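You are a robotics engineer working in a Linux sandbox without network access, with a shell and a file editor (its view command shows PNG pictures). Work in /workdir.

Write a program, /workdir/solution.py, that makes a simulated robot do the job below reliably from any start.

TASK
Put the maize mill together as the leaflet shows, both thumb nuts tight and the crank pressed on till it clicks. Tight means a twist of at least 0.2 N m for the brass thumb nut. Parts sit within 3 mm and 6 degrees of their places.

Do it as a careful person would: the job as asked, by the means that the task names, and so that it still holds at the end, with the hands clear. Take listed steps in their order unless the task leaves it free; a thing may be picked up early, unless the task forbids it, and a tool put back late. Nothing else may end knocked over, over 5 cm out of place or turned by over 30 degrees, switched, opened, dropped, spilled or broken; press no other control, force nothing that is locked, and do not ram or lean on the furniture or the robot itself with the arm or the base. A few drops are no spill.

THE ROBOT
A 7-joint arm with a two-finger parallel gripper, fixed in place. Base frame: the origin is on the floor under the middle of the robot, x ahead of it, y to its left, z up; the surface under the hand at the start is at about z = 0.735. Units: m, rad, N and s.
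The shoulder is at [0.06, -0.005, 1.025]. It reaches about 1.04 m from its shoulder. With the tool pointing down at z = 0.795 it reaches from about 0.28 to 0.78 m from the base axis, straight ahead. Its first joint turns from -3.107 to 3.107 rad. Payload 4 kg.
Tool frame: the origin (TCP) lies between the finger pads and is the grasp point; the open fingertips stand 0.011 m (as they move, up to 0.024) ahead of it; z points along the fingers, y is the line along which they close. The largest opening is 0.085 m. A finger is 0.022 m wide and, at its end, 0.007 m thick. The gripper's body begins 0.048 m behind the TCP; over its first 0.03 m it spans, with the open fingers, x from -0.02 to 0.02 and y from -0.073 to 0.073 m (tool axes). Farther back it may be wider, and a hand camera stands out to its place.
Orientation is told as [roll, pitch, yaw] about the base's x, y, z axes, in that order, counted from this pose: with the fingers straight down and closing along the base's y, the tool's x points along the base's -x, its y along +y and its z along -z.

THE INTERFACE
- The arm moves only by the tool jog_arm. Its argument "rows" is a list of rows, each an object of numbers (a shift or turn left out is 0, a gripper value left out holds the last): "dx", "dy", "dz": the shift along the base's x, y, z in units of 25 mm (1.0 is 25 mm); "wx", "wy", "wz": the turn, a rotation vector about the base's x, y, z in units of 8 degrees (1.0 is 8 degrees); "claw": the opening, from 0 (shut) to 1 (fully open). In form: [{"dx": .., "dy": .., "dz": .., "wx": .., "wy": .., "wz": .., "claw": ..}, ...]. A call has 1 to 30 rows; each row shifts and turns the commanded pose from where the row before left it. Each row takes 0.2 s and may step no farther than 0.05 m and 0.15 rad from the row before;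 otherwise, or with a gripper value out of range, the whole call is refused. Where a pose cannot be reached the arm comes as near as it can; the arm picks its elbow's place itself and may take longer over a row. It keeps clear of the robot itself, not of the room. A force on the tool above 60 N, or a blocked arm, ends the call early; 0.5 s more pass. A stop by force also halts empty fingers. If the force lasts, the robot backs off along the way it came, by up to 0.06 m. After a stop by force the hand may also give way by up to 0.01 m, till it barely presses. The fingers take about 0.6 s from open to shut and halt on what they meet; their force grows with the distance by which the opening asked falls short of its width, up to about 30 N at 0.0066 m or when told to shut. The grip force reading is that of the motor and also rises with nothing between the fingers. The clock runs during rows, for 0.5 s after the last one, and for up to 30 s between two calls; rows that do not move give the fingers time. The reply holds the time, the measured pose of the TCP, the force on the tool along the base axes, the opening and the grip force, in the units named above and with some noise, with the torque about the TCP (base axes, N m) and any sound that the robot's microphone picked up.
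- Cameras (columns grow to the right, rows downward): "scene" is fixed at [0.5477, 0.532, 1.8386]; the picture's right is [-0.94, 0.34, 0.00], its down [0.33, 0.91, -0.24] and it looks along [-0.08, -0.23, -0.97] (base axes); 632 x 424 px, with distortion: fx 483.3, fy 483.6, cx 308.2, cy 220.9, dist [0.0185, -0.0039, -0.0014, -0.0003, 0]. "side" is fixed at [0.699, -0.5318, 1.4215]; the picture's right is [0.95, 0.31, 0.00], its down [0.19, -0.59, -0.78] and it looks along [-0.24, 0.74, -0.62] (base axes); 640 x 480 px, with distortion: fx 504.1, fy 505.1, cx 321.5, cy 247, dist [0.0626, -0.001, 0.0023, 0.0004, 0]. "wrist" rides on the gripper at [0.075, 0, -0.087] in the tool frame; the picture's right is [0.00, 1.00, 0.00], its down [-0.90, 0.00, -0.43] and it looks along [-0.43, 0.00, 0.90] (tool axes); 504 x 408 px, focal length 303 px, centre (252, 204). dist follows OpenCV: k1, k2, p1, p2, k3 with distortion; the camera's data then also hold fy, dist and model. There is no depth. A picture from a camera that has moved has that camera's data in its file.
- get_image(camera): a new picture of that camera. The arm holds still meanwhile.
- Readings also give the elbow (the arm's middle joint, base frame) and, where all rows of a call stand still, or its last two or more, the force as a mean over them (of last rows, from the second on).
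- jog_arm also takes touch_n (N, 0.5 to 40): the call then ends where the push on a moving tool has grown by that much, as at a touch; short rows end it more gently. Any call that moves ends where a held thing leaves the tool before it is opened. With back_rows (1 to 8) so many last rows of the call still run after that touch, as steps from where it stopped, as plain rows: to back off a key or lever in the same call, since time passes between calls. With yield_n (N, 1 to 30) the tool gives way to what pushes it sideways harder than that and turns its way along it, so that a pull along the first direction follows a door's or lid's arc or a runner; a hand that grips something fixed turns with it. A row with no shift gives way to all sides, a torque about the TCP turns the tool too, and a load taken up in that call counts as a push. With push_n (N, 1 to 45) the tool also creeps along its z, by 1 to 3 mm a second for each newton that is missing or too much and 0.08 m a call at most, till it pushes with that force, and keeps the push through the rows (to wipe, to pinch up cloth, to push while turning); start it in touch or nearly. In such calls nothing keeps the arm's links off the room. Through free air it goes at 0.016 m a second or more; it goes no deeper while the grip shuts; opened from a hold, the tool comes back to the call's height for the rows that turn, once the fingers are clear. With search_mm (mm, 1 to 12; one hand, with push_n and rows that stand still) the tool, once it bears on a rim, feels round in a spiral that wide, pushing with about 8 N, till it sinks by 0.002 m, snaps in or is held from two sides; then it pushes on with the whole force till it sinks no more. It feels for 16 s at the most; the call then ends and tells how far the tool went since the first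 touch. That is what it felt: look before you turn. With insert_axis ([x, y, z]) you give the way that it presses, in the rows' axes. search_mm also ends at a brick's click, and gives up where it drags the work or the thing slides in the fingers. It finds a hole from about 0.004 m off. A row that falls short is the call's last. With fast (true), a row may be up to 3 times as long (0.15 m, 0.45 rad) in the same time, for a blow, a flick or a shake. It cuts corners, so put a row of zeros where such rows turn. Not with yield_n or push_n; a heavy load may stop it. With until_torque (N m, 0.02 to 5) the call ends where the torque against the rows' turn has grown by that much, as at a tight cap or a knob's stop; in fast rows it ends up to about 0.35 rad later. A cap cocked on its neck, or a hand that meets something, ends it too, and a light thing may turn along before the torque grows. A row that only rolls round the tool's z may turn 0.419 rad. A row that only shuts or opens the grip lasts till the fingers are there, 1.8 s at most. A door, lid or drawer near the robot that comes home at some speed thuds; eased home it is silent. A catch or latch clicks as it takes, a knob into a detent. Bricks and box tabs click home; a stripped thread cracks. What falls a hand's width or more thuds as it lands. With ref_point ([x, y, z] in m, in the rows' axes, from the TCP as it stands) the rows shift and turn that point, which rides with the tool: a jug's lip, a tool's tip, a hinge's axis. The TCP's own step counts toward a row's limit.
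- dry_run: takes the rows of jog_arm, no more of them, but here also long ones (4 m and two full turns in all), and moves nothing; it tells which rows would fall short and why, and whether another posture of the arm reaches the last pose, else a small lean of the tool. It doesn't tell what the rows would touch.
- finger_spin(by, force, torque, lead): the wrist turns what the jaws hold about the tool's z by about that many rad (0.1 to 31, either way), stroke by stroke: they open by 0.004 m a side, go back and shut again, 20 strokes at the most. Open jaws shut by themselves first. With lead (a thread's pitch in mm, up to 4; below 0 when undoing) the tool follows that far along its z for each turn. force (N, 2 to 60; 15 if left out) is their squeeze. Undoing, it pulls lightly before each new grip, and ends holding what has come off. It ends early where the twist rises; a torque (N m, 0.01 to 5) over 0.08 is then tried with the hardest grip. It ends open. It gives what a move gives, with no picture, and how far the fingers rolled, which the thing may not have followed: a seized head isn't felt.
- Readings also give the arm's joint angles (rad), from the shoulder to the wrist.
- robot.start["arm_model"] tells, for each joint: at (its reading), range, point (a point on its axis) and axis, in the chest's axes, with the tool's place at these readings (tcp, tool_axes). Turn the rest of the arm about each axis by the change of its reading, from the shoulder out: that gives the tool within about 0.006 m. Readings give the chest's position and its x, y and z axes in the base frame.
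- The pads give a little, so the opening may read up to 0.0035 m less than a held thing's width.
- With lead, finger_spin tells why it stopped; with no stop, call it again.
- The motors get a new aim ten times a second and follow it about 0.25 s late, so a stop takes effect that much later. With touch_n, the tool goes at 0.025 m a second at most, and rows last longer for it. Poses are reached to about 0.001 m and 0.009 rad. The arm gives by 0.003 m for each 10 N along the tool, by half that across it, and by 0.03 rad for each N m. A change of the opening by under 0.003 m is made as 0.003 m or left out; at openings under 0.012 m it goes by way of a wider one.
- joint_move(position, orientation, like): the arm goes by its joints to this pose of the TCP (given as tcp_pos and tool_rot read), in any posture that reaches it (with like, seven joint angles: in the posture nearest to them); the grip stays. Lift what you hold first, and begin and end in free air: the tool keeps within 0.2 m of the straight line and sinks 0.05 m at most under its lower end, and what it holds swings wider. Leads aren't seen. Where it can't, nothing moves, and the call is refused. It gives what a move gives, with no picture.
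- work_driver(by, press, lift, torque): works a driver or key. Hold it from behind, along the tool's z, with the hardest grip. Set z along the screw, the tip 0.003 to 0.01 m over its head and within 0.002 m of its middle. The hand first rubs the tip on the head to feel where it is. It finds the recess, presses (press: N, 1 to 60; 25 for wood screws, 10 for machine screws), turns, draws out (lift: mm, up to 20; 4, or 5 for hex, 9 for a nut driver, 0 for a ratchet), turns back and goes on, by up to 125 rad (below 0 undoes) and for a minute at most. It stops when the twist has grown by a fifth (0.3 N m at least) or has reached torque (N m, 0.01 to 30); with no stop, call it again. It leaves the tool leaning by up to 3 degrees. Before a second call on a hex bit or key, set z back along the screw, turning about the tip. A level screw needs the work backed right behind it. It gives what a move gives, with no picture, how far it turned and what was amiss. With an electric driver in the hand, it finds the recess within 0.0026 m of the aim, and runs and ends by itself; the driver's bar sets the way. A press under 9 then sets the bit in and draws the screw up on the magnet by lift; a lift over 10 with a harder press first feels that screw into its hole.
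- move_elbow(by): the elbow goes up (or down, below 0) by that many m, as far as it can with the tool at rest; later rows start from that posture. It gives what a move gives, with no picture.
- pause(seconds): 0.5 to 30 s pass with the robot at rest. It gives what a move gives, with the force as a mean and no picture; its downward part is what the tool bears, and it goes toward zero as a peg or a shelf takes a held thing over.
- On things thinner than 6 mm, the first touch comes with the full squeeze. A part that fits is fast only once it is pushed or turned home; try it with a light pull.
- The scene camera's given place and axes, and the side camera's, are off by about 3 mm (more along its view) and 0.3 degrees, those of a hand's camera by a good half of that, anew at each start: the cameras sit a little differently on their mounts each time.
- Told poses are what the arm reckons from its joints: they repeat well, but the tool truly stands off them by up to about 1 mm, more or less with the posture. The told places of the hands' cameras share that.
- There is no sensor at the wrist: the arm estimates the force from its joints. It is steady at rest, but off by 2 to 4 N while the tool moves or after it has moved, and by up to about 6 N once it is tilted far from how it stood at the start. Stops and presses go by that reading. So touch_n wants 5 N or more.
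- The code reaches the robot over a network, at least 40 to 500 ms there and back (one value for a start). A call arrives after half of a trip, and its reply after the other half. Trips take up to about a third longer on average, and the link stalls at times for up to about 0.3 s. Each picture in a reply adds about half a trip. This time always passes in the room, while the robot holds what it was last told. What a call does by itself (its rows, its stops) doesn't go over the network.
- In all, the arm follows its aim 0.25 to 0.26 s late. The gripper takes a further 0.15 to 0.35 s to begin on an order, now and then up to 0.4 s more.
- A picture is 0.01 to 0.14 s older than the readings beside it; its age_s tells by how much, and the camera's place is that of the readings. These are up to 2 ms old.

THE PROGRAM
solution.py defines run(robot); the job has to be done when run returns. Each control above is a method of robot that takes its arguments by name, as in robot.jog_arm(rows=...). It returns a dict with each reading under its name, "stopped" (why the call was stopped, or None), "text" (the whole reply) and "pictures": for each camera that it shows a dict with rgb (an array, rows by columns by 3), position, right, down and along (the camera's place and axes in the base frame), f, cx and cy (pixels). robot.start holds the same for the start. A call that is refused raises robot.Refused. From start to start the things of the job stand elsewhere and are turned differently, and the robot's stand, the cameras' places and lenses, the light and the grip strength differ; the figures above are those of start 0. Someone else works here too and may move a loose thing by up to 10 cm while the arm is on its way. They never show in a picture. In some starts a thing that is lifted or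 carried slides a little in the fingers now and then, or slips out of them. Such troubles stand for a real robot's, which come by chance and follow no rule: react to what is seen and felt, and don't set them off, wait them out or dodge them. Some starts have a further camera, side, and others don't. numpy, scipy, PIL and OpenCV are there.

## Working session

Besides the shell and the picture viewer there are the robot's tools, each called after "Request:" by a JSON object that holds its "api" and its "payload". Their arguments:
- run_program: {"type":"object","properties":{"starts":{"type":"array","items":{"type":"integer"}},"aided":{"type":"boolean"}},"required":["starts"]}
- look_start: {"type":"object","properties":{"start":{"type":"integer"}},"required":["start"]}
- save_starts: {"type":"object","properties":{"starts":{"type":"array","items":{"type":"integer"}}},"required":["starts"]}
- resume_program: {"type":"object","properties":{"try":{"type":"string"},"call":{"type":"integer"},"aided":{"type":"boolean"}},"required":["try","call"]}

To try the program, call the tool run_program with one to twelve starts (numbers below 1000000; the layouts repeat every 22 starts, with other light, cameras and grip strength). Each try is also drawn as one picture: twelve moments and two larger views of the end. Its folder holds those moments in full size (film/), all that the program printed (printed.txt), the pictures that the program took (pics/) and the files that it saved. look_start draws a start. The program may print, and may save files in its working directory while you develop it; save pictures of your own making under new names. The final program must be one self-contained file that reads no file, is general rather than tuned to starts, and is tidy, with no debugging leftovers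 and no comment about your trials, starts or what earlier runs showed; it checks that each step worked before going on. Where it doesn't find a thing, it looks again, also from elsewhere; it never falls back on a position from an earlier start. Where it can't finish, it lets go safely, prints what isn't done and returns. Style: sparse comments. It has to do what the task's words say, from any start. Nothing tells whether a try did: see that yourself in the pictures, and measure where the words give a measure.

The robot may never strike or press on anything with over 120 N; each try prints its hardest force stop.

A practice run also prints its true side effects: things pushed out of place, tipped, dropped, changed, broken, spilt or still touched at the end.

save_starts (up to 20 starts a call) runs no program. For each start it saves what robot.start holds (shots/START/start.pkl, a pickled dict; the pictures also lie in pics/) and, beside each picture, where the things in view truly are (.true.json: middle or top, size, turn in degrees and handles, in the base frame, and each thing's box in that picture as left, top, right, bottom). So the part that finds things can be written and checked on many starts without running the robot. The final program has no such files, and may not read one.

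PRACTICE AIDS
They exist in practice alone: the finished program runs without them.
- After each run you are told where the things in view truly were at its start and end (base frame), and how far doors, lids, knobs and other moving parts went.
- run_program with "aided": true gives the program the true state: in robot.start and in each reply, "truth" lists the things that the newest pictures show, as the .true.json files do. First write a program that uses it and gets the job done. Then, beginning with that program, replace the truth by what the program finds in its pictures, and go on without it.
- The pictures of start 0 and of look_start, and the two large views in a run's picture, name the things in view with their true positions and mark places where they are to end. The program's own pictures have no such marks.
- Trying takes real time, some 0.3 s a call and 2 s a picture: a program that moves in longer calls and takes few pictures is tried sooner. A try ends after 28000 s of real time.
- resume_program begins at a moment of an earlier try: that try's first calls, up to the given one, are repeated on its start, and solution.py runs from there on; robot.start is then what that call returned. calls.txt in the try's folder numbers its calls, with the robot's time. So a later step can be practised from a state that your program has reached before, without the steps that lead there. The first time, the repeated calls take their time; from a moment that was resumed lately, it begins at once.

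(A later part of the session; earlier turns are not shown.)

```bash
cd /workdir && ls -la . src && cat src/10_geom.py src/20_parts.py src/25_kinds.py
```

```text
.:
total 140
drwxr-xr-x  8 agent agent  4096 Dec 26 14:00 .
drwxr-xr-x 22 root  root   4096 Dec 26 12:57 ..
-rw-r--r--  1 agent agent  1116 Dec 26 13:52 dev.py
-rw-r--r--  1 agent agent  3127 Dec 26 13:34 exp1.py
-rw-r--r--  1 agent agent   932 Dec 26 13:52 exp2.py
-rw-r--r--  1 agent agent   942 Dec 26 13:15 geo.py
-rw-r--r--  1 agent agent  2460 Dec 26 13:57 lib.py
-rw-r--r--  1 agent agent   574 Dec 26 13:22 mont.py
-rw-r--r--  1 agent agent   418 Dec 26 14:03 o1.txt
-rw-r--r--  1 agent agent   493 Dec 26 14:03 o2.txt
drwxr-xr-x  2 agent agent  4096 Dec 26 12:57 pics
drwxr-xr-x 17 agent agent  4096 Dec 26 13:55 runs
drwxr-xr-x 42 agent agent  4096 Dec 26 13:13 shots
-rw-r--r--  1 agent agent 36202 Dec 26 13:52 solution.py
drwxr-xr-x  2 agent agent  4096 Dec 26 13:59 src
drwxr-xr-x  3 agent agent  4096 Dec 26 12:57 start0
-rw-r--r--  1 agent agent  1289 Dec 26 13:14 summ.py
-rw-r--r--  1 agent agent   314 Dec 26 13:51 t_board.py
-rw-r--r--  1 agent agent  1216 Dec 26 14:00 t_find.py
-rw-r--r--  1 agent agent  1972 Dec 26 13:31 t_fing.py
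-rw-r--r--  1 agent agent  4518 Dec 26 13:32 t_geo.py
-rw-r--r--  1 agent agent   652 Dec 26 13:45 t_geo2.py
-rw-r--r--  1 agent agent  1059 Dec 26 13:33 t_hand.py
-rw-r--r--  1 agent agent  1021 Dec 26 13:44 t_top.py
-rw-r--r--  1 agent agent  1023 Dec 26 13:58 truth.py
drwxr-xr-x  2 agent agent  4096 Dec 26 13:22 v

src:
total 60
drwxr-xr-x 2 agent agent  4096 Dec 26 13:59 .
drwxr-xr-x 8 agent agent  4096 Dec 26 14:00 ..
-rw-r--r-- 1 agent agent  8414 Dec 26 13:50 10_geom.py
-rw-r--r-- 1 agent agent  1546 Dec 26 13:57 20_parts.py
-rw-r--r-- 1 agent agent  6722 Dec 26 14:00 25_kinds.py
-rw-r--r-- 1 agent agent  7566 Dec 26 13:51 30_view.py
-rw-r--r-- 1 agent agent 11253 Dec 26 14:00 35_find.py
-rw-r--r-- 1 agent agent  7089 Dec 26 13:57 40_arm.py
"""Puts the maize mill together.

Parts are found by fitting their shapes to the edges in the wrist camera's pictures. Each
one gets a grip that is clear and in reach both where it lies and where it goes, is measured
again in the fingers, set in place under a force guard and checked by eye.
"""
import copy
import itertools

import cv2
import numpy as np
from scipy import ndimage
from scipy.spatial import cKDTree
from scipy.spatial.transform import Rotation

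MM = 0.001
DEG = np.pi / 180
X, Y, Z = np.eye(3)
DOWN = np.diag([-1.0, 1.0, -1.0])


class Trouble(Exception):
    """A step did not work; it may be tried again."""


# ---------------------------------------------------------------- poses

def norm(v):
    return float(np.linalg.norm(v))


def unit(v):
    return v / (np.linalg.norm(v, axis=-1, keepdims=True) + 1e-12)


def wrap(a, period=2 * np.pi):
    return (a + period / 2) % period - period / 2


def turn(v):
    return cv2.Rodrigues(np.asarray(v, float))[0]


def turn_of(R):
    return Rotation.from_matrix(R).as_rotvec()


def swing(a, b):
    """The least turn that takes direction a to direction b."""
    c = np.cross(a, b)
    return turn(unit(c) * np.arctan2(norm(c), a @ b))


def heading(v):
    return float(np.arctan2(v[1], v[0]))


def level(a):
    return np.array([np.cos(a), np.sin(a), 0.0])


def pose(p=(0, 0, 0), R=None):
    T = np.eye(4)
    T[:3, 3] = p
    if R is not None:
        T[:3, :3] = R
    return T


def inv(T):
    return pose(-T[:3, :3].T @ T[:3, 3], T[:3, :3].T)


def put(T, P):
    return np.asarray(P) @ T[:3, :3].T + T[:3, 3]


def shifted(T, d):
    return pose(T[:3, 3] + d, T[:3, :3])


def turned(T, R, about):
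    return pose(about + R @ (T[:3, 3] - about), R @ T[:3, :3])


def tilt(T):
    return float(np.arccos(np.clip(T[2, 2], -1, 1)))


def steps(a, b, step):
    n = max(int(abs(b - a) / step), 1)
    return a + (b - a) * (np.arange(n) + 0.5) / n


# ---------------------------------------------------------------- shapes (given in mm)

class Lathe:
    """A closed (radius, height) profile turned about an upright axis at x."""

    def __init__(self, profile, x=0.0):
        self.a = np.array(profile, float) * MM
        self.b = np.roll(self.a, -1, axis=0)
        self.at = X * x * MM

    def inside(self, P):
        r, z = np.hypot(P[:, :1] - self.at[0], P[:, 1:2]), P[:, 2:]
        (r0, z0), (r1, z1) = self.a.T, self.b.T
        crossed = ((z0 > z) != (z1 > z)) & (r < r0 + (z - z0) * (r1 - r0) / (z1 - z0 + 1e-12))
        return crossed.sum(1) % 2 == 1

    def ring(self, r, z, step, least):
        a = steps(0, 2 * np.pi, min(step / max(r, 1e-6), 2 * np.pi / least))
        c, s = np.cos(a), np.sin(a)
        return np.c_[r * c, r * s, z + 0 * a] + self.at, np.c_[-s, c, 0 * a]

    def edges(self, step):
        return [self.ring(r, z, step, 20) for r, z in self.a if r > 0]

    def flanks(self, step):
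        """Rows of (x, radius, height, slope) along the outer sides."""
        return [(self.at[0], r0 + (z - z0) * (r1 - r0) / (z1 - z0), z, (r1 - r0) / (z1 - z0))
                for (r0, z0), (r1, z1) in zip(self.a, self.b) if z1 - z0 > 2.5 * MM
                for z in steps(z0, z1, step)]

    def skin(self, step):
        return np.vstack([self.ring(*(a + (b - a) * t), step, 8)[0] for a, b in zip(self.a, self.b)
                          if a[0] + b[0] > 0
                          for t in np.linspace(0, 1, int(norm(b - a) / step) + 2)[:-1]])

    def hits(self, P, D):
        """Distances along rays at which they cross the surface (nan where they don't)."""
        P = P - self.at
        (r0, z0), (r1, z1) = self.a.T, self.b.T
        pz, dz = P[:, 2:], D[:, 2:]
        pp, pd, dd = ((U[:, :2] * V[:, :2]).sum(1)[:, None] for U, V in ((P, P), (P, D), (D, D)))
        flat = np.abs(z1 - z0) < 1e-7
        k = (r1 - r0) / np.where(flat, 1, z1 - z0)
        m, n = r0 + k * (pz - z0), k * dz
        a, b = dd - n * n, pd - m * n
        with np.errstate(all='ignore'):
            root = np.sqrt(b * b - a * (pp - m * m))
            out = []
            for t in ((-b - root) / a, (-b + root) / a):
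                z = pz + t * dz
                out.append(np.where(~flat & ((z - z0) * (z - z1) <= 0), t, np.nan))
            t = (z0[flat] - pz) / dz
            r = np.sqrt(pp + 2 * pd * t + dd * t * t)
            out.append(np.where((r - r0[flat]) * (r - r1[flat]) <= 0, t, np.nan))
        return np.hstack(out)


class Block:
    def __init__(self, x0, x1, y0, y1, z0, z1):
        self.lo = np.minimum([x0, y0, z0], [x1, y1, z1]) * MM
        self.hi = np.maximum([x0, y0, z0], [x1, y1, z1]) * MM

    def inside(self, P):
        return ((P > self.lo) & (P < self.hi)).all(1)

    def edges(self, step):
        out = []
        for i in range(3):
            s = steps(self.lo[i], self.hi[i], step)
            j, k = (i + 1) % 3, (i + 2) % 3
            for u, v in itertools.product((self.lo[j], self.hi[j]), (self.lo[k], self.hi[k])):
                P = np.empty((len(s), 3))
                P[:, i], P[:, j], P[:, k] = s, u, v
                out.append((P, np.tile(np.eye(3)[i], (len(s), 1))))
        return out

    def flanks(self, step):
        return []

    def skin(self, step):
        axes = [np.linspace(a, b, int((b - a) / step) + 2) for a, b in zip(self.lo, self.hi)]
        P = np.stack(np.meshgrid(*axes), -1).reshape(-1, 3)
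        return P[(np.isclose(P, self.lo) | np.isclose(P, self.hi)).any(1)]

    def hits(self, P, D):
        a, b = (self.lo - P) / (D + 1e-12), (self.hi - P) / (D + 1e-12)
        t = np.c_[np.minimum(a, b).max(1), np.maximum(a, b).min(1)]
        return np.where((t[:, 0] < t[:, 1])[:, None], t, np.nan)


def tube(inner, outer, z0, z1, x=0.0):
    return Lathe([(inner, z0), (outer, z0), (outer, z1), (inner, z1)], x)


class Shape:
    """Solids less cuts, with points along its edges and over its skin."""

    def __init__(self, solids, cuts=(), step=2.0):
        self.solids, self.cuts = solids, cuts
        P, T = (np.vstack(v) for v in zip(*[e for s in [*solids, *cuts] for e in s.edges(step * MM)]))
        u = unit(np.cross(T, [0.21, 0.33, 0.92]))
        v = np.cross(T, u)
        filled = np.mean([self.inside(P + 0.4 * MM * (np.cos(a) * u + np.sin(a) * v))
                          for a in steps(0, 2 * np.pi, 0.26)], axis=0)
        sharp = (np.abs(filled - 0.5) > 0.1) & (filled > 0) & (filled < 1)
        self.edge, self.along = P[sharp], T[sharp]
        self.flank = np.array([f for s in solids for f in s.flanks(step * MM)]).reshape(-1, 4)
        self.skin = np.vstack([s.skin(4 * MM) for s in solids])
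        self.middle = (self.skin.min(0) + self.skin.max(0)) / 2
        self.radius = np.linalg.norm(self.skin - self.middle, axis=1).max()

    def inside(self, P):
        within = np.any([s.inside(P) for s in self.solids], axis=0)
        for cut in self.cuts:
            within &= ~cut.inside(P)
        return within

    def hides(self, P, eye, slack=0.0):
        """Which of the points this shape hides from the eye."""
        D = unit(eye - P)
        off = self.middle - P
        along = (off * D).sum(1)
        near = ((off * off).sum(1) - along ** 2 < self.radius ** 2) & (along > -self.radius)
        hidden = np.zeros(len(P), bool)
        if near.any():
            P, D = P[near], D[near]
            t = np.hstack([s.hits(P, D) for s in self.solids])
            hit = (t > slack) & (t < np.linalg.norm(eye - P, axis=1)[:, None])
            for cut in self.cuts:
                i, j = np.nonzero(hit)
                hit[i, j] = ~cut.inside(P[i] + D[i] * t[i, j, None])
            hidden[near] = hit.any(1)
        return hidden

    def outline(self, eye):
        """The edge and flank points seen from the eye, with their directions."""
        P, T = [self.edge], [self.along]
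        x, r, z, k = self.flank.T
        cos = (r + k * (eye[2] - z)) / (np.hypot(eye[0] - x, eye[1]) + 1e-9)
        x, r, z, k, cos = (v[np.abs(cos) < 0.98] for v in (x, r, z, k, cos))
        for side in (-1, 1):
            a = np.arctan2(eye[1], eye[0] - x) + side * np.arccos(cos)
            P.append(np.c_[x + r * np.cos(a), r * np.sin(a), z])
            T.append(unit(np.c_[k * np.cos(a), k * np.sin(a), 1 + 0 * a]))
        P, T = np.vstack(P), np.vstack(T)
        seen = ~self.hides(P, eye, 0.6 * MM) & (np.abs((unit(eye - P) * T).sum(1)) < 0.95)
        return P[seen], T[seen]


# ---------------------------------------------------------------- the hand

MOUNT = pose([0.075, 0, -0.0874], turn(-25.5 * DEG * Y) @ turn(90 * DEG * Z))
FULL_GAP = 0.0852


def tip_reach(gap):
    """How far the fingertips stand ahead of the TCP; they advance as they close."""
    return (np.sqrt(57.15 ** 2 - (gap / MM / 2 - 5) ** 2) - 32.6) * MM


FINGER_SHAPES = {}


def finger_shape(gap):
    """What the hand hides from its camera at an opening in mm."""
    if gap not in FINGER_SHAPES:
        h, tip = gap / 2, tip_reach(gap * MM) / MM
        FINGER_SHAPES[gap] = Shape([b for s in (-1, 1) for b in (
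            Block(-11.5, 11, s * (h - 0.5), s * (h + 9), tip - 38, tip + 0.7),
            Block(-9, 9, s * (h + 8), s * (h + 16), tip - 38, tip - 6),
            Block(-15, 15, s * (h + 2), s * (h + 34), tip - 70, tip - 32),
            Block(-20, 20, 0, s * 45, -70, -47))], step=50)
    return FINGER_SHAPES[gap]


class PadOutline:
    """The open finger pads' silhouette, which tells how the wrist camera truly sits."""
    LINES = [((9, 43.6, 10.5), (9, 49.6, 10.5), 8), ((8, 42.6, 10.5), (-9.4, 42.6, 10.5), 14),
             ((-10.4, 42.6, 9.5), (-10.4, 42.6, -25.5), 30), ((9, 50.6, 9.5), (9, 50.6, 5.5), 6),
             ((-10.4, 43.4, -26.5), (-10.4, 46.1, -26.5), 5)]
    middle = MOUNT[:3, 3]

    def outline(self, eye):
        lines = [np.linspace(a, b, n) * [1, s, 1] * MM for s in (-1, 1) for a, b, n in self.LINES]
        return np.vstack(lines), np.vstack([unit(np.gradient(line, axis=0)) for line in lines])


# ---------------------------------------------------------------- the parts

TABLE, BOARD_TOP = 0.735, 0.744
ROD_X, ROD_TOP = 75, 197
BOARD = Shape([Block(-430, 430, -170, 170, -9, 0)], step=10)
HOLDER = Shape([Block(-16, 16, -16, 16, 0, 10)])
LEAFLET_WIDTH, LEAFLET_HEIGHT, LEAFLET_LEAN = 0.42, 0.3, 30 * DEG


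class Grip:
    """The tool's pose in a part's frame, the width between the pads there, and a cost."""

    def __init__(self, T, width, cost):
        self.T, self.width, self.cost = T, width, cost

    def spun(self, angle, about=0 * X):
        return Grip(turned(self.T, turn(Z * angle), about), self.width, self.cost)


def across(radius, z0, z1, lows, leans, depths=(12,), x=0, cost=0.0):
    """Grips across a round stretch. The fingertips end at a height in lows; above 0 the camera leans low."""
    grips = []
    for low, lean, depth in itertools.product(lows, leans, depths):
        c, s = np.cos(lean * DEG), abs(np.sin(lean * DEG)) + 1e-6
        at = low + depth * c + 11 * s
        touch = min(z1, at + min((38 - depth) / c, 11 / s)) - max(z0, at - min(depth / c, 11 / s))
        if touch > 5 and (lean or depth == depths[0]):
            R = turn(-lean * DEG * Y) @ DOWN
            p = np.array([x, 0, at]) * MM - R[:, 2] * (tip_reach(2 * radius * MM) - depth * MM)
            grips.append(Grip(pose(p, R), 2 * radius * MM, cost + 25 / touch + (abs(lean) / 40) ** 1.5))
    return grips


def pinch(radius, height, flare, depth=17):
    """Grips on a flaring wall at its rim."""
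    grips = []
    for flip, lean in itertools.product((0, np.pi), (0, -15, 15)):
        R = turn(-flare * DEG * X) @ DOWN @ turn(flip * Z) @ turn(lean * DEG * Y)
        p = np.array([0, radius, height]) * MM - R[:, 2] * (tip_reach(3 * MM) - depth * MM)
        grips.append(Grip(pose(p, R), 3 * MM, 1 + abs(lean) / 10))
    return grips


def all_round(grips, x=0):
    return [g.spun(a, X * x * MM) for g in grips for a in np.arange(0, 360, 15) * DEG]


def arms(root, half_width, thickness):
    return [s for side in (-1, 1) for s in (
        Block(side * root, side * (ROD_X - 5.8), -half_width, half_width, 0, thickness),
        tube(5.5, 12.85, 0, thickness, side * ROD_X))]


class Kind:
    """A sort of part.

    period: the turn about its axis after which it looks the same (0: it is round).
    seat, mouth: the heights over the board of its underside when in place, and when it first meets its guide.
    grips: to fit it with; spare: further ones, only to stand it up with.
    looks: its colour, and how much of it shows that colour; tilts: how else it may rest.
    """

    def __init__(self, name, shape, period, seat=0, mouth=0, grips=(), spare=(), looks=None, tilts=(), flips=False):
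        self.name, self.shape, self.period, self.tilts, self.flips = name, shape, period, tilts, flips
        self.colour, self.coloured = looks
        self.seat, self.mouth, self.grips, self.spare = seat * MM, mouth * MM, grips, spare
        self.height = shape.skin[:, 2].max()


def pillar(name, height, seat, lows, leans):
    return Kind(name, Shape([tube(5.05, 10.6, 0, height)]), 0, seat, ROD_TOP, across(10, 0, height, lows, leans),
                across(10, 0, height, (height / 2 - 10,), (-60, -45, -30, 30, 45), (1,)),
                looks=('pale', 0.1), tilts=(90,), flips=True)


FOOT = Kind('foot', Shape([Block(-100.6, 100.6, -55.3, 55.3, 0, 12), tube(32.8, 35.9, 11, 16.8)] + [
    Lathe([(0, 5), (4.6, 5), (4.6, 183), (3.5, 183), (3.5, ROD_TOP), (0, ROD_TOP)], x) for x in (-ROD_X, ROD_X)]),
    np.pi, looks=('green', 0.7))
CUP = Kind('cup', Shape([Lathe([(0, 0), (30.85, 0), (39.8, 48), (40.8, 48), (40.8, 51), (37.45, 51), (28.95, 4),
                                (0, 4)])]), 0, 12, 17, pinch(39, 51, 10.5), looks=('pale', 0.5), tilts=(15, 100))
SHORT = pillar('short pillar', 62, 12, (26, 34), (46, 52))
CHAMBER = Kind('chamber', Shape(
    arms(26.5, 10.85, 9.35) + [Block(s * 7, s * 22, -3.1, 3.1, 0, 8.3) for s in (-1, 1)] + [
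        Lathe([(21.1, 0), (29.95, 0), (29.95, 28), (25.55, 28), (25.55, 8.35), (21.1, 8.35)]), tube(5.55, 9.7, 0, 10.2)],
    [Block(-6.1, 6.1, s * 22, s * 32, 20, 40) for s in (-1, 1)]), np.pi, 74, ROD_TOP,
    all_round(across(29.5, 0, 28, (3,), (0, -15, 15, -30, 30))), looks=('green', 0.6), tilts=(12, -12))
RING = Kind('ring', Shape([Lathe([(16.8, 0), (23.25, 0), (23.25, 30), (19.45, 30)])] + [
    Block(-4.35, 4.35, s * 21, s * 29.3, 12, 17.6) for s in (-1, 1)]), np.pi, 82, 102,
    all_round(across(23, 0, 30, (22,), (0, -8, 8), (4,))), all_round(across(23, 0, 30, (3,), (0, -30, 30))),
    looks=('dark', 0.5), tilts=(15, -15))
SPINDLE = Kind('spindle', Shape([Lathe([(0, 0), (4.95, 0), (4.95, 10), (9.1, 10), (9.1, 14), (4.95, 14), (4.95, 136),
                                        (4, 138), (0, 138)])]), 0, 74, 84,
               across(4.7, 14, 138, (95,), (0, -15, 15, -30, 30)), looks=('pale', 0.05), tilts=(92,))
STAND = Kind('spindle in its holder', Shape(SPINDLE.shape.solids + HOLDER.solids), np.pi / 2, looks=('dark', 0.1))
CONE = Kind('cone', Shape([Lathe([(5.3, 0), (14.55, 0), (10.3, 25), (10.3, 50), (5.3, 50)])]), 0, 88, 212,
            across(10.5, 25, 50, (26, 30), (35, 42, 48)), across(10.5, 25, 50, (24,), (-45, -30, 0, 30, 45), (1,)),
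            looks=('dark', 0.5), tilts=(95,))
HOPPER = Kind('hopper', Shape([Lathe([(25.3, 0), (26.8, 0), (26.8, 19), (52, 57), (49.9, 57), (25.3, 19)])]),
              0, 102, 112, pinch(50, 57, 33), looks=('pale', 0.3), tilts=(10,))
LONG = pillar('long pillar', 82, 82, (56, 60), (0, -15, 15, -30, 30, 46))
BRIDGE = Kind('bridge', Shape(arms(6.4, 8.7, 9.7) + [tube(5.4, 13.6, 0, 22)]), np.pi, 164, 212,
              all_round(across(13.2, 0, 22, (3,), (0, -15, 15, -30, 30))), looks=('green', 0.6), tilts=(90, -90))
NUT = Kind('nut', Shape([tube(3.95, 13.75, 0, 14)]), 0, 183, ROD_TOP, across(13.3, 0, 14, (2.5,), (0,)),
           across(13.3, 0, 14, (2.5,), (0, -15, 15, -30, 30, -45), (2, 8)), looks=('brass', 0.4),
           tilts=(25, 48), flips=True)
CRANK = Kind('crank', Shape([
    Lathe([(5.8, 0), (12.9, 0), (12.9, 17.6), (0, 17.6), (0, 14), (5.8, 14)]), Block(8, 88, -7.1, 7.1, 0.3, 7.8),
    Lathe([(0, 7.8), (10, 7.8), (12.6, 12), (12.6, 36), (9, 42), (0, 42)], 80.5)]), 2 * np.pi, 198, 212,
    all_round(across(12.8, 0, 17.6, (2,), (0, -15, 15))),
    all_round(across(12.6, 11, 38, (10, 16), (0, -30, 30, -45, 45, -60), (1, 5), x=80.5), 80.5),
    looks=('green', 0.4), tilts=(90, -90))

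# The leaflet's order, each with the side of the mill that it goes to.
ORDER = [(CUP, 0), (SHORT, -1), (SHORT, 1), (CHAMBER, 0), (RING, 0), (SPINDLE, 0), (CONE, 0), (HOPPER, 0),
         (LONG, -1), (LONG, 1), (BRIDGE, 0), (NUT, -1), (NUT, 1), (CRANK, 0)]
```

```bash
cd /workdir && cat src/30_view.py src/35_find.py
```

```text
# ---------------------------------------------------------------- pictures and fits

def sample(image, uv, how=cv2.INTER_LINEAR):
    uv = np.asarray(uv, np.float32)
    flat = uv.reshape(-1, 2)
    padded = np.zeros((-(-len(flat) // 256) * 256 or 256, 2), np.float32)
    padded[:len(flat)] = flat
    out = cv2.remap(image, padded.reshape(-1, 256, 2), None, how)
    return out.reshape(len(padded), -1)[:len(flat)].reshape(uv.shape[:-1] + image.shape[2:])


def edge_field(image, blur):
    """Per pixel: edge contrast times the unit vector of twice the edge's normal angle."""
    smooth = cv2.GaussianBlur(image, (0, 0), blur)
    gx, gy = (cv2.Scharr(smooth, cv2.CV_32F, *d, scale=1 / 32) for d in ((1, 0), (0, 1)))
    xx, yy, xy = ((a * b).mean(2) for a, b in ((gx, gx), (gy, gy), (gx, gy)))
    light = cv2.GaussianBlur(image.mean(2), (0, 0), 5) + 25
    return np.dstack([xx - yy, 2 * xy]) / (np.sqrt(xx + yy + 1e-3) * light)[..., None]


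class View:
    """A picture with its camera's pose; for the wrist camera also the tool's pose and opening."""
    FAINT = 0.03

    def __init__(self, picture, gap=None):
        self.rgb = np.asarray(picture['rgb'])
        told = np.array([picture[k] for k in ('right', 'down', 'along')], float).T
        self.camera = pose(picture['position'], Rotation.from_matrix(told).as_matrix())
        self.tool, self.gap = None, gap
        self.f = np.array([picture['f'], picture.get('fy', picture['f'])], float)
        self.centre = np.array([picture['cx'], picture['cy']], float) - 0.5
        self.dist = np.array(picture.get('dist', np.zeros(5)), float)
        self.size = np.array(self.rgb.shape[1::-1])
        self.field = edge_field(self.rgb.astype(np.float32), 0.7)
        self.kept = {}

    @property
    def eye(self):
        return self.camera[:3, 3]

    def from_camera(self, camera, tool):
        other = copy.copy(self)
        other.camera, other.tool = camera, tool
        return other

    def in_tool_frame(self):
        return self.from_camera(inv(self.tool) @ self.camera, np.eye(4))

    def project(self, P):
        Q = (np.asarray(P) - self.eye) @ self.camera[:3, :3]
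        xy = Q[..., :2] / np.maximum(Q[..., 2:], 1e-3)
        if self.dist.any():
            k1, k2, p1, p2, _ = self.dist
            x, y = np.clip(xy[..., 0], -2, 2), np.clip(xy[..., 1], -2, 2)
            rr = x * x + y * y
            k = 1 + rr * (k1 + k2 * rr)
            xy = np.stack([x * k + 2 * p1 * x * y + p2 * (rr + 2 * x * x),
                           y * k + 2 * p2 * x * y + p1 * (rr + 2 * y * y)], -1)
        return xy * self.f + self.centre

    def within(self, uv, margin=3):
        return ((uv > margin) & (uv < self.size - 1 - margin)).all(-1)

    def clear(self):
        """1 where the picture shows the room, 0 on the hand and the border."""
        if 'clear' not in self.kept:
            mask = np.zeros(self.rgb.shape[:2], np.float32)
            mask[2:-2, 2:-2] = 1
            for block in finger_shape(round(self.gap / MM)).solids if self.tool is not None else ():
                corners = put(self.tool, list(itertools.product(*zip(block.lo - MM, block.hi + MM))))
                cv2.fillConvexPoly(mask, cv2.convexHull(np.int32(np.clip(self.project(corners), -5000, 5000))), 0)
            self.kept['clear'] = mask
        return self.kept['clear']

    def blurred(self, blur):
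        if blur not in self.kept:
            size = np.linalg.norm(self.field, axis=2, keepdims=True)
            self.kept[blur] = cv2.GaussianBlur(self.field * size / (size ** 2 + self.FAINT ** 2), (0, 0), blur)
        return self.kept[blur]

    def seen(self, shape, T, others=(), hand=True):
        """The shape's outline at pose T, less what the hand and other things hide."""
        P, D = shape.outline(put(inv(T), self.eye))
        W = put(T, P)
        keep = self.within(self.project(W))
        if hand and self.tool is not None:
            others = [*others, (finger_shape(round(self.gap / MM)), self.tool)]
        for other, U in others:
            back = inv(U)
            keep[keep] = ~other.hides(put(back, W[keep]), put(back, self.eye), 0.3 * MM)
        return P[keep], D[keep]

    def normals(self, W, D):
        uv = self.project(W)
        d = unit(self.project(W + 1e-4 * D) - uv)
        n = np.stack([-d[..., 1], d[..., 0]], -1)
        return uv, n, np.stack([n[..., 0] ** 2 - n[..., 1] ** 2, 2 * n[..., 0] * n[..., 1]], -1)

    def nearest_edges(self, W, D, reach):
        """For each outline point: its normal, the offset to the likeliest edge, that edge's weight."""
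        uv, n, double = self.normals(W, D)
        step = 0.5 if reach < 2 else 1.0
        d = step * np.arange(-int(2.5 * reach / step) - 1, int(2.5 * reach / step) + 2)
        s = (sample(self.field, uv[:, None] + d[:, None] * n[:, None], cv2.INTER_CUBIC) * double[:, None]).sum(2)
        s = np.maximum(s, 0)
        left, mid, right = s[:, :-2], s[:, 1:-1], s[:, 2:]
        at = d[1:-1] + step * 0.5 * (right - left) / np.maximum(2 * mid - left - right, 1e-9)
        weight = np.where((mid > left) & (mid >= right),
                          mid ** 2 / (mid ** 2 + self.FAINT ** 2) * np.exp(-0.5 * np.minimum((at / reach) ** 2, 50)), 0)
        best = np.arange(len(uv)), weight.argmax(1)
        return n, np.where(weight[best] > 0, at[best], 0), weight[best]


def pixel_slopes(view, W, n, about):
    """How far points move along their image normals per shift and per turn about a point."""
    R = view.camera[:3, :3]
    Q = (W - view.eye) @ R
    g = (np.c_[n, -(n * Q[:, :2]).sum(1) / Q[:, 2]] * view.f[0] / Q[:, 2:]) @ R.T
    return np.c_[g, np.cross(W - about, g)]


class Fit:
    def __init__(self, T, score, scores, count, spread):
        self.T, self.score, self.scores, self.count, self.spread = T, score, scores, count, spread


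def fit(shape, T0, views, loose, others=(), reaches=(3, 2, 1.3, 1), about=None, frame=None, start=None, hand=True):
    """Moves the shape till its outline lies on the pictures' edges.

    loose: how far it may stray from T0 along and about the axes of frame (mm and degrees),
    turning about its own point `about`.
    """
    about = shape.middle if about is None else about
    axes = np.kron(np.eye(2), np.eye(3) if frame is None else frame)
    prior = axes @ np.diag((np.array(loose) * np.repeat([MM, DEG], 3) + 1e-7) ** -2.0) @ axes.T
    T = T0 if start is None else start
    H = prior
    for k, reach in enumerate(reaches):
        if k % 2 == 0:
            outlines = [(v, *v.seen(shape, T, others, hand)) for v in views]
        for _ in range(3):
            centre = put(T, about)
            strayed = np.r_[centre - put(T0, about), turn_of(T[:3, :3] @ T0[:3, :3].T)]
            H, g, weights = prior.copy(), -prior @ strayed, []
            for view, P, D in outlines:
                if len(P) < 8:
                    weights.append(np.zeros(0))
                    continue
                W = put(T, P)
                n, offset, weight = view.nearest_edges(W, D @ T[:3, :3].T, reach)
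                J = pixel_slopes(view, W, n, centre)
                weights.append(weight)
                Jw = J.T * (weight / (2 * reach) ** 2)
                H += Jw @ J
                g += Jw @ offset
            move = np.linalg.solve(H, g)
            T = shifted(turned(T, turn(move[3:]), centre), move[:3])
    count = sum(len(w) for w in weights)
    return Fit(T, sum(w.sum() for w in weights) / (count + 10), [w.mean() if len(w) else np.nan for w in weights],
               count, np.linalg.inv(H))


# ---------------------------------------------------------------- finding things

class Map:
    """A level grid onto which pictures are laid; its columns run along the frame's x."""

    def __init__(self, frame, half_x, half_y, cell):
        self.frame, self.cell = frame, cell
        self.size = np.ceil(np.array([half_x, half_y]) / cell / 4).astype(int) * 8

    def place(self, column, row, z):
        xy = (np.stack([column, row], -1) - (self.size - 1) / 2) * self.cell
        return put(self.frame, np.concatenate([xy, 0 * xy[..., :1]], -1)) * [1, 1, 0] + z * Z

    def lay(self, view, image, z):
        """The image as if all of it lay at height z, and where it has something to show."""
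        coarse = np.meshgrid(*(np.arange(-4.5, n + 8, 8) for n in self.size))
        uv = np.clip(view.project(self.place(*coarse, z)), -2000, 3000).astype(np.float32)
        uv = cv2.resize(uv, None, fx=8, fy=8)[8:-8, 8:-8]
        return cv2.remap(image, uv, None, cv2.INTER_LINEAR), cv2.remap(view.clear(), uv, None, cv2.INTER_NEAREST)

    def rise(self, views, shade, z, cap):
        """The mean gradient over the views of a colour measure, its size limited to cap."""
        total, count = 0, 0.5
        for view in views:
            laid, shown = self.lay(view, shade(view.rgb.astype(np.float32) + 8), z)
            shown = cv2.erode(shown, np.ones((5, 5)))
            laid = cv2.GaussianBlur(laid, (0, 0), 1)
            g = np.dstack([cv2.Scharr(laid, cv2.CV_32F, *d, scale=1 / 32) for d in ((1, 0), (0, 1))])
            total += g * (shown / np.sqrt((g * g).sum(2) + cap ** 2))[..., None]
            count += shown
        return total / np.sqrt(count)[..., None]

    def match(self, field, P, V):
        """For each cell: the sum over points P (from that cell) of the field along their vectors V."""
        at = P[:, :2] / self.cell
        half = np.ceil(np.abs(at).max(0)).astype(int) + 1
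        kernel = np.zeros((2, 2 * half[1] + 1, 2 * half[0] + 1), np.float32)
        low = np.floor(at).astype(int)
        for corner in itertools.product((0, 1), (0, 1)):
            column, row = (low + corner + half).T
            for k in (0, 1):
                np.add.at(kernel[k], (row, column), V[:, k] * (1 - np.abs(low + corner - at)).prod(1))
        return sum(cv2.filter2D(np.ascontiguousarray(field[..., k]), -1, kernel[k], borderType=cv2.BORDER_CONSTANT)
                   for k in (0, 1))

    def best(self, field, P, V, yaws, z):
        """The level pose at which points with vectors match the field best."""
        found = []
        for yaw in yaws:
            R = turn(Z * yaw)
            _, score, _, cell = cv2.minMaxLoc(self.match(field, P @ R.T, V @ R.T))
            found.append((score, pose(self.place(*cell, z), self.frame[:3, :3] @ R)))
        return max(found, key=lambda f: f[0])[1]


def find_board(views):
    """The board is yellower than the table. Its y points away from the robot."""
    grid = Map(pose(0.3 * X), 0.85, 1.05, 6 * MM)
    field = grid.rise(views, lambda c: np.clip(c[..., 1] / c[..., 0], 0, 1) * (c[..., 2] < 0.8 * c[..., 1] + 8),
                      BOARD_TOP, 0.006)
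    top = BOARD.edge[:, 2] > -MM / 10
    P, V = BOARD.edge[top], np.cross(Z, BOARD.along[top])
    V = -V * np.sign((P * V).sum(1))[:, None]
    T = grid.best(field, P, V, np.arange(0, 180, 1.5) * DEG, BOARD_TOP)
    return T if T[:3, 1] @ T[:3, 3] > 0 else T @ pose(R=turn(Z * np.pi))


def find_leaflet(views, board):
    """By its white lower edge behind the board; the pose's z runs up the sheet."""
    grid = Map(board @ pose(0.26 * Y), 0.75, 0.14, 3 * MM)
    field = grid.rise(views, lambda c: np.clip(c[..., 2] / c[..., 0], 0, 1), TABLE, 0.025)
    P = np.linspace(-X, X, 100) * LEAFLET_WIDTH / 2
    return grid.best(field, P, Y + 0 * P, np.arange(-25, 25, 1.0) * DEG, TABLE) @ pose(R=turn(-LEAFLET_LEAN * X))


def greenness(rgb):
    c = cv2.GaussianBlur(rgb.astype(np.float32), (0, 0), 0.6) + 4
    return np.clip((c[..., 1] / c[..., 0] - 1) / 0.12, 0, 1) * np.clip((c[..., 1] / c[..., 2] - 0.98) / 0.06, 0, 1)


def colour_match(kind, T, views):
    """From 0 to 1: how much of the part has its kind's colour, against the wood round it."""
    skin, middle = kind.shape.skin, put(T, kind.shape.middle)
    P = put(T, skin[::len(skin) // 200 + 1])
    around = middle + np.array([level(a) for a in steps(0, 2 * np.pi, 0.2)]) * (kind.shape.radius + 15 * MM)
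    shares = []
    for view in views:
        own, wood = (sample(view.rgb, uv[sample(view.clear(), uv) > 0.9]) + 6.0
                     for uv in (view.project(P), view.project(around)))
        wood = wood[(wood[:, 0] > wood[:, 1]) & (wood[:, 1] > 1.1 * wood[:, 2])]
        if len(own) > len(P) / 2 and len(wood) > 5:
            r, g, b = (own / np.median(wood, axis=0)).T
            shares.append(np.mean({'green': own[:, 1] > 1.05 * own[:, 0], 'brass': b < 0.75 * g, 'dark': g < 0.5,
                                   'pale': (b > 1.3 * r) & (own[:, 1] < 1.1 * own[:, 0])}[kind.colour]))
    return min(np.mean(shares) / kind.coloured, 1) if shares else 0.5


def resting(shape, R):
    """The pose in which the shape, turned by R, rests with its middle over the origin."""
    return pose(-(R @ shape.middle) * [1, 1, 0] - Z * (shape.skin @ R[2]).min(), R)


class Search:
    """Looks for shapes over a stretch of the table, by how well all views agree on their edges."""
    LAYER = 3 * MM

    def __init__(self, views, frame, half_x, half_y, green):
        self.grid, self.views, self.layers = Map(frame, half_x, half_y, (3 if green else 1.6) * MM), views, {}
        self.fields = []
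        for view in views:
            field = edge_field(np.dstack([100 * greenness(view.rgb)] * 2), 1) if green else view.field
            size = np.linalg.norm(field, axis=2, keepdims=True)
            pixels = self.grid.cell * view.f[0] / (view.eye[2] - BOARD_TOP)
            field = cv2.GaussianBlur(field * size / (size ** 2 + 0.05 ** 2), (0, 0), 0.6 * pixels)
            c, s = level(-2 * heading(frame[:3, :3].T @ view.camera[:3, 0]))[:2]
            self.fields.append(field @ np.array([[c, -s], [-s, -c]], np.float32))

    def layer(self, k):
        if k not in self.layers:
            laid = [self.grid.lay(v, f, TABLE + k * self.LAYER) for v, f in zip(self.views, self.fields)]
            self.layers[k] = (sum(f * shown[..., None] for f, shown in laid)
                              / (sum(shown for _, shown in laid) + 0.7)[..., None]).astype(np.float16)
        return self.layers[k].astype(np.float32)

    def peaks(self, shape, rest, yaws, floors, count):
        """The likeliest poses; floors gives each height that it may rest at with the cells where it may."""
        P, D = shape.outline(put(inv(rest), Z))
        P, D = put(rest, P), D @ rest[:3, :3].T
        flat = np.abs(D[:, 2]) < 0.75
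        P, angle = P[flat], np.arctan2(D[flat, 0], -D[flat, 1])
        k = np.round(P[:, 2] / self.LAYER).astype(int)
        main = [n for n in np.argsort(-np.bincount(k))[:3] if (k == n).mean() > 0.1]
        scores, poses = [], []
        for yaw, (floor, allowed) in itertools.product(yaws, floors):
            R, V = turn(Z * yaw), np.c_[np.cos(2 * (angle + yaw)), np.sin(2 * (angle + yaw))]
            base = round((floor - TABLE) / self.LAYER)
            scores.append(allowed * sum(self.grid.match(self.layer(base + n), P[k == n] @ R.T, V[k == n]) for n in main))
            poses.append((floor, pose(R=self.grid.frame[:3, :3] @ R) @ rest))
        which, score = np.argmax(scores, axis=0), np.max(scores, axis=0)
        found = []
        for _ in range(count):
            _, top, _, cell = cv2.minMaxLoc(score)
            if top <= 0:
                break
            floor, T = poses[which[cell[::-1]]]
            found.append((top / np.isin(k, main).sum(), shifted(T, self.grid.place(*cell, floor))))
            cv2.circle(score, cell, int(max(0.4 * shape.radius, 0.012) / self.grid.cell), 0, -1)
        return found


def polish(kind, T, views, others=()):
    """The best fit near a pose whose tilt is unsure."""
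    centre = put(T, kind.shape.middle)
    starts = [T] + [turned(T, turn(12 * DEG * level(a)), centre) for a in steps(0, 2 * np.pi, 1.5)]
    fits = [fit(kind.shape, U, views, [5, 5, 5, 12, 12, 10], others, (5, 3, 2, 1.3)) for U in starts]
    return fit(kind.shape, max(fits, key=lambda f: f.score).T, views, [3, 3, 3, 8, 8, 8], others, (2, 1.3, 1))


def overlap(kind, T, other, U):
    if norm(put(T, kind.shape.middle) - put(U, other.shape.middle)) > kind.shape.radius + other.shape.radius:
        return False
    gaps = cKDTree(put(U, other.shape.skin)).query(put(T, kind.shape.skin))[0]
    return (gaps < 3 * MM).mean() > 0.06


def find_parts(views, wanted, board, frame, half_x, half_y, known=()):
    """Finds parts of the wanted kinds, apart from the known ones, in a stretch of the table.

    Gives (kind, pose, merit) for each one found.
    """
    searches = {green: Search(views, frame, half_x, half_y, green) for green in {k.colour == 'green' for k in wanted}}
    pool = []

    def propose(kind, tilts):
        search = searches[kind.colour == 'green']
        cells = search.grid.place(*np.meshgrid(*(np.arange(n) for n in search.grid.size)), BOARD_TOP)
        beyond = (np.abs(put(inv(board), cells))[..., :2] - BOARD.skin.max(0)[:2]).max(2)
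        floors = [(BOARD_TOP, beyond < 0.02), (TABLE, beyond > -0.01)]
        for angle in tilts:
            period = 2 * np.pi if angle and not (kind.flips and angle == 90) else np.pi if angle else kind.period
            yaws = np.arange(0, period, min(0.009 / kind.shape.radius, 0.5)) if period else [0]
            rest = resting(kind.shape, turn(angle * DEG * X))
            for agreement, T in search.peaks(kind.shape, rest, yaws, floors, wanted.count(kind) + 3):
                if any(overlap(kind, T, k, U) for k, U in known):
                    continue
                found = fit(kind.shape, T, views, [4, 4, 3, 5, 5, 8], reaches=(4, 3, 2, 1.3, 1))
                colour = colour_match(kind, found.T, views)
                if (angle or found.score < 0.7) and found.score > 0.3 and colour > 0.5:
                    found = max(found, polish(kind, found.T, views), key=lambda f: f.score)
                    colour = colour_match(kind, found.T, views)
                pool.append((kind, found.T, found.score + 0.3 * (colour - 1) + 0.2 * (agreement - 0.3)))
                note('     cand', kind.name, angle, agreement, found.score, colour, put(found.T, kind.shape.middle) / MM, tilt(found.T) / DEG)  #D

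    def choose(least):
        chosen = []
        for kind, T, merit in sorted(pool, key=lambda c: -c[2]):
            if (merit > least and sum(k is kind for k, _, _ in chosen) < wanted.count(kind)
                    and not any(overlap(kind, T, k, U) or overlap(k, U, kind, T) for k, U, *_ in [*chosen, *known])):
                chosen.append((kind, T, merit))
        return chosen

    kinds = list(dict.fromkeys(wanted))
    for kind in kinds:
        propose(kind, [0])
    sure = [k for k, _, _ in choose(0.66)]
    for kind in kinds:
        if sure.count(kind) < wanted.count(kind) or kind is CRANK:
            propose(kind, kind.tilts)
    return choose(0.36)
```

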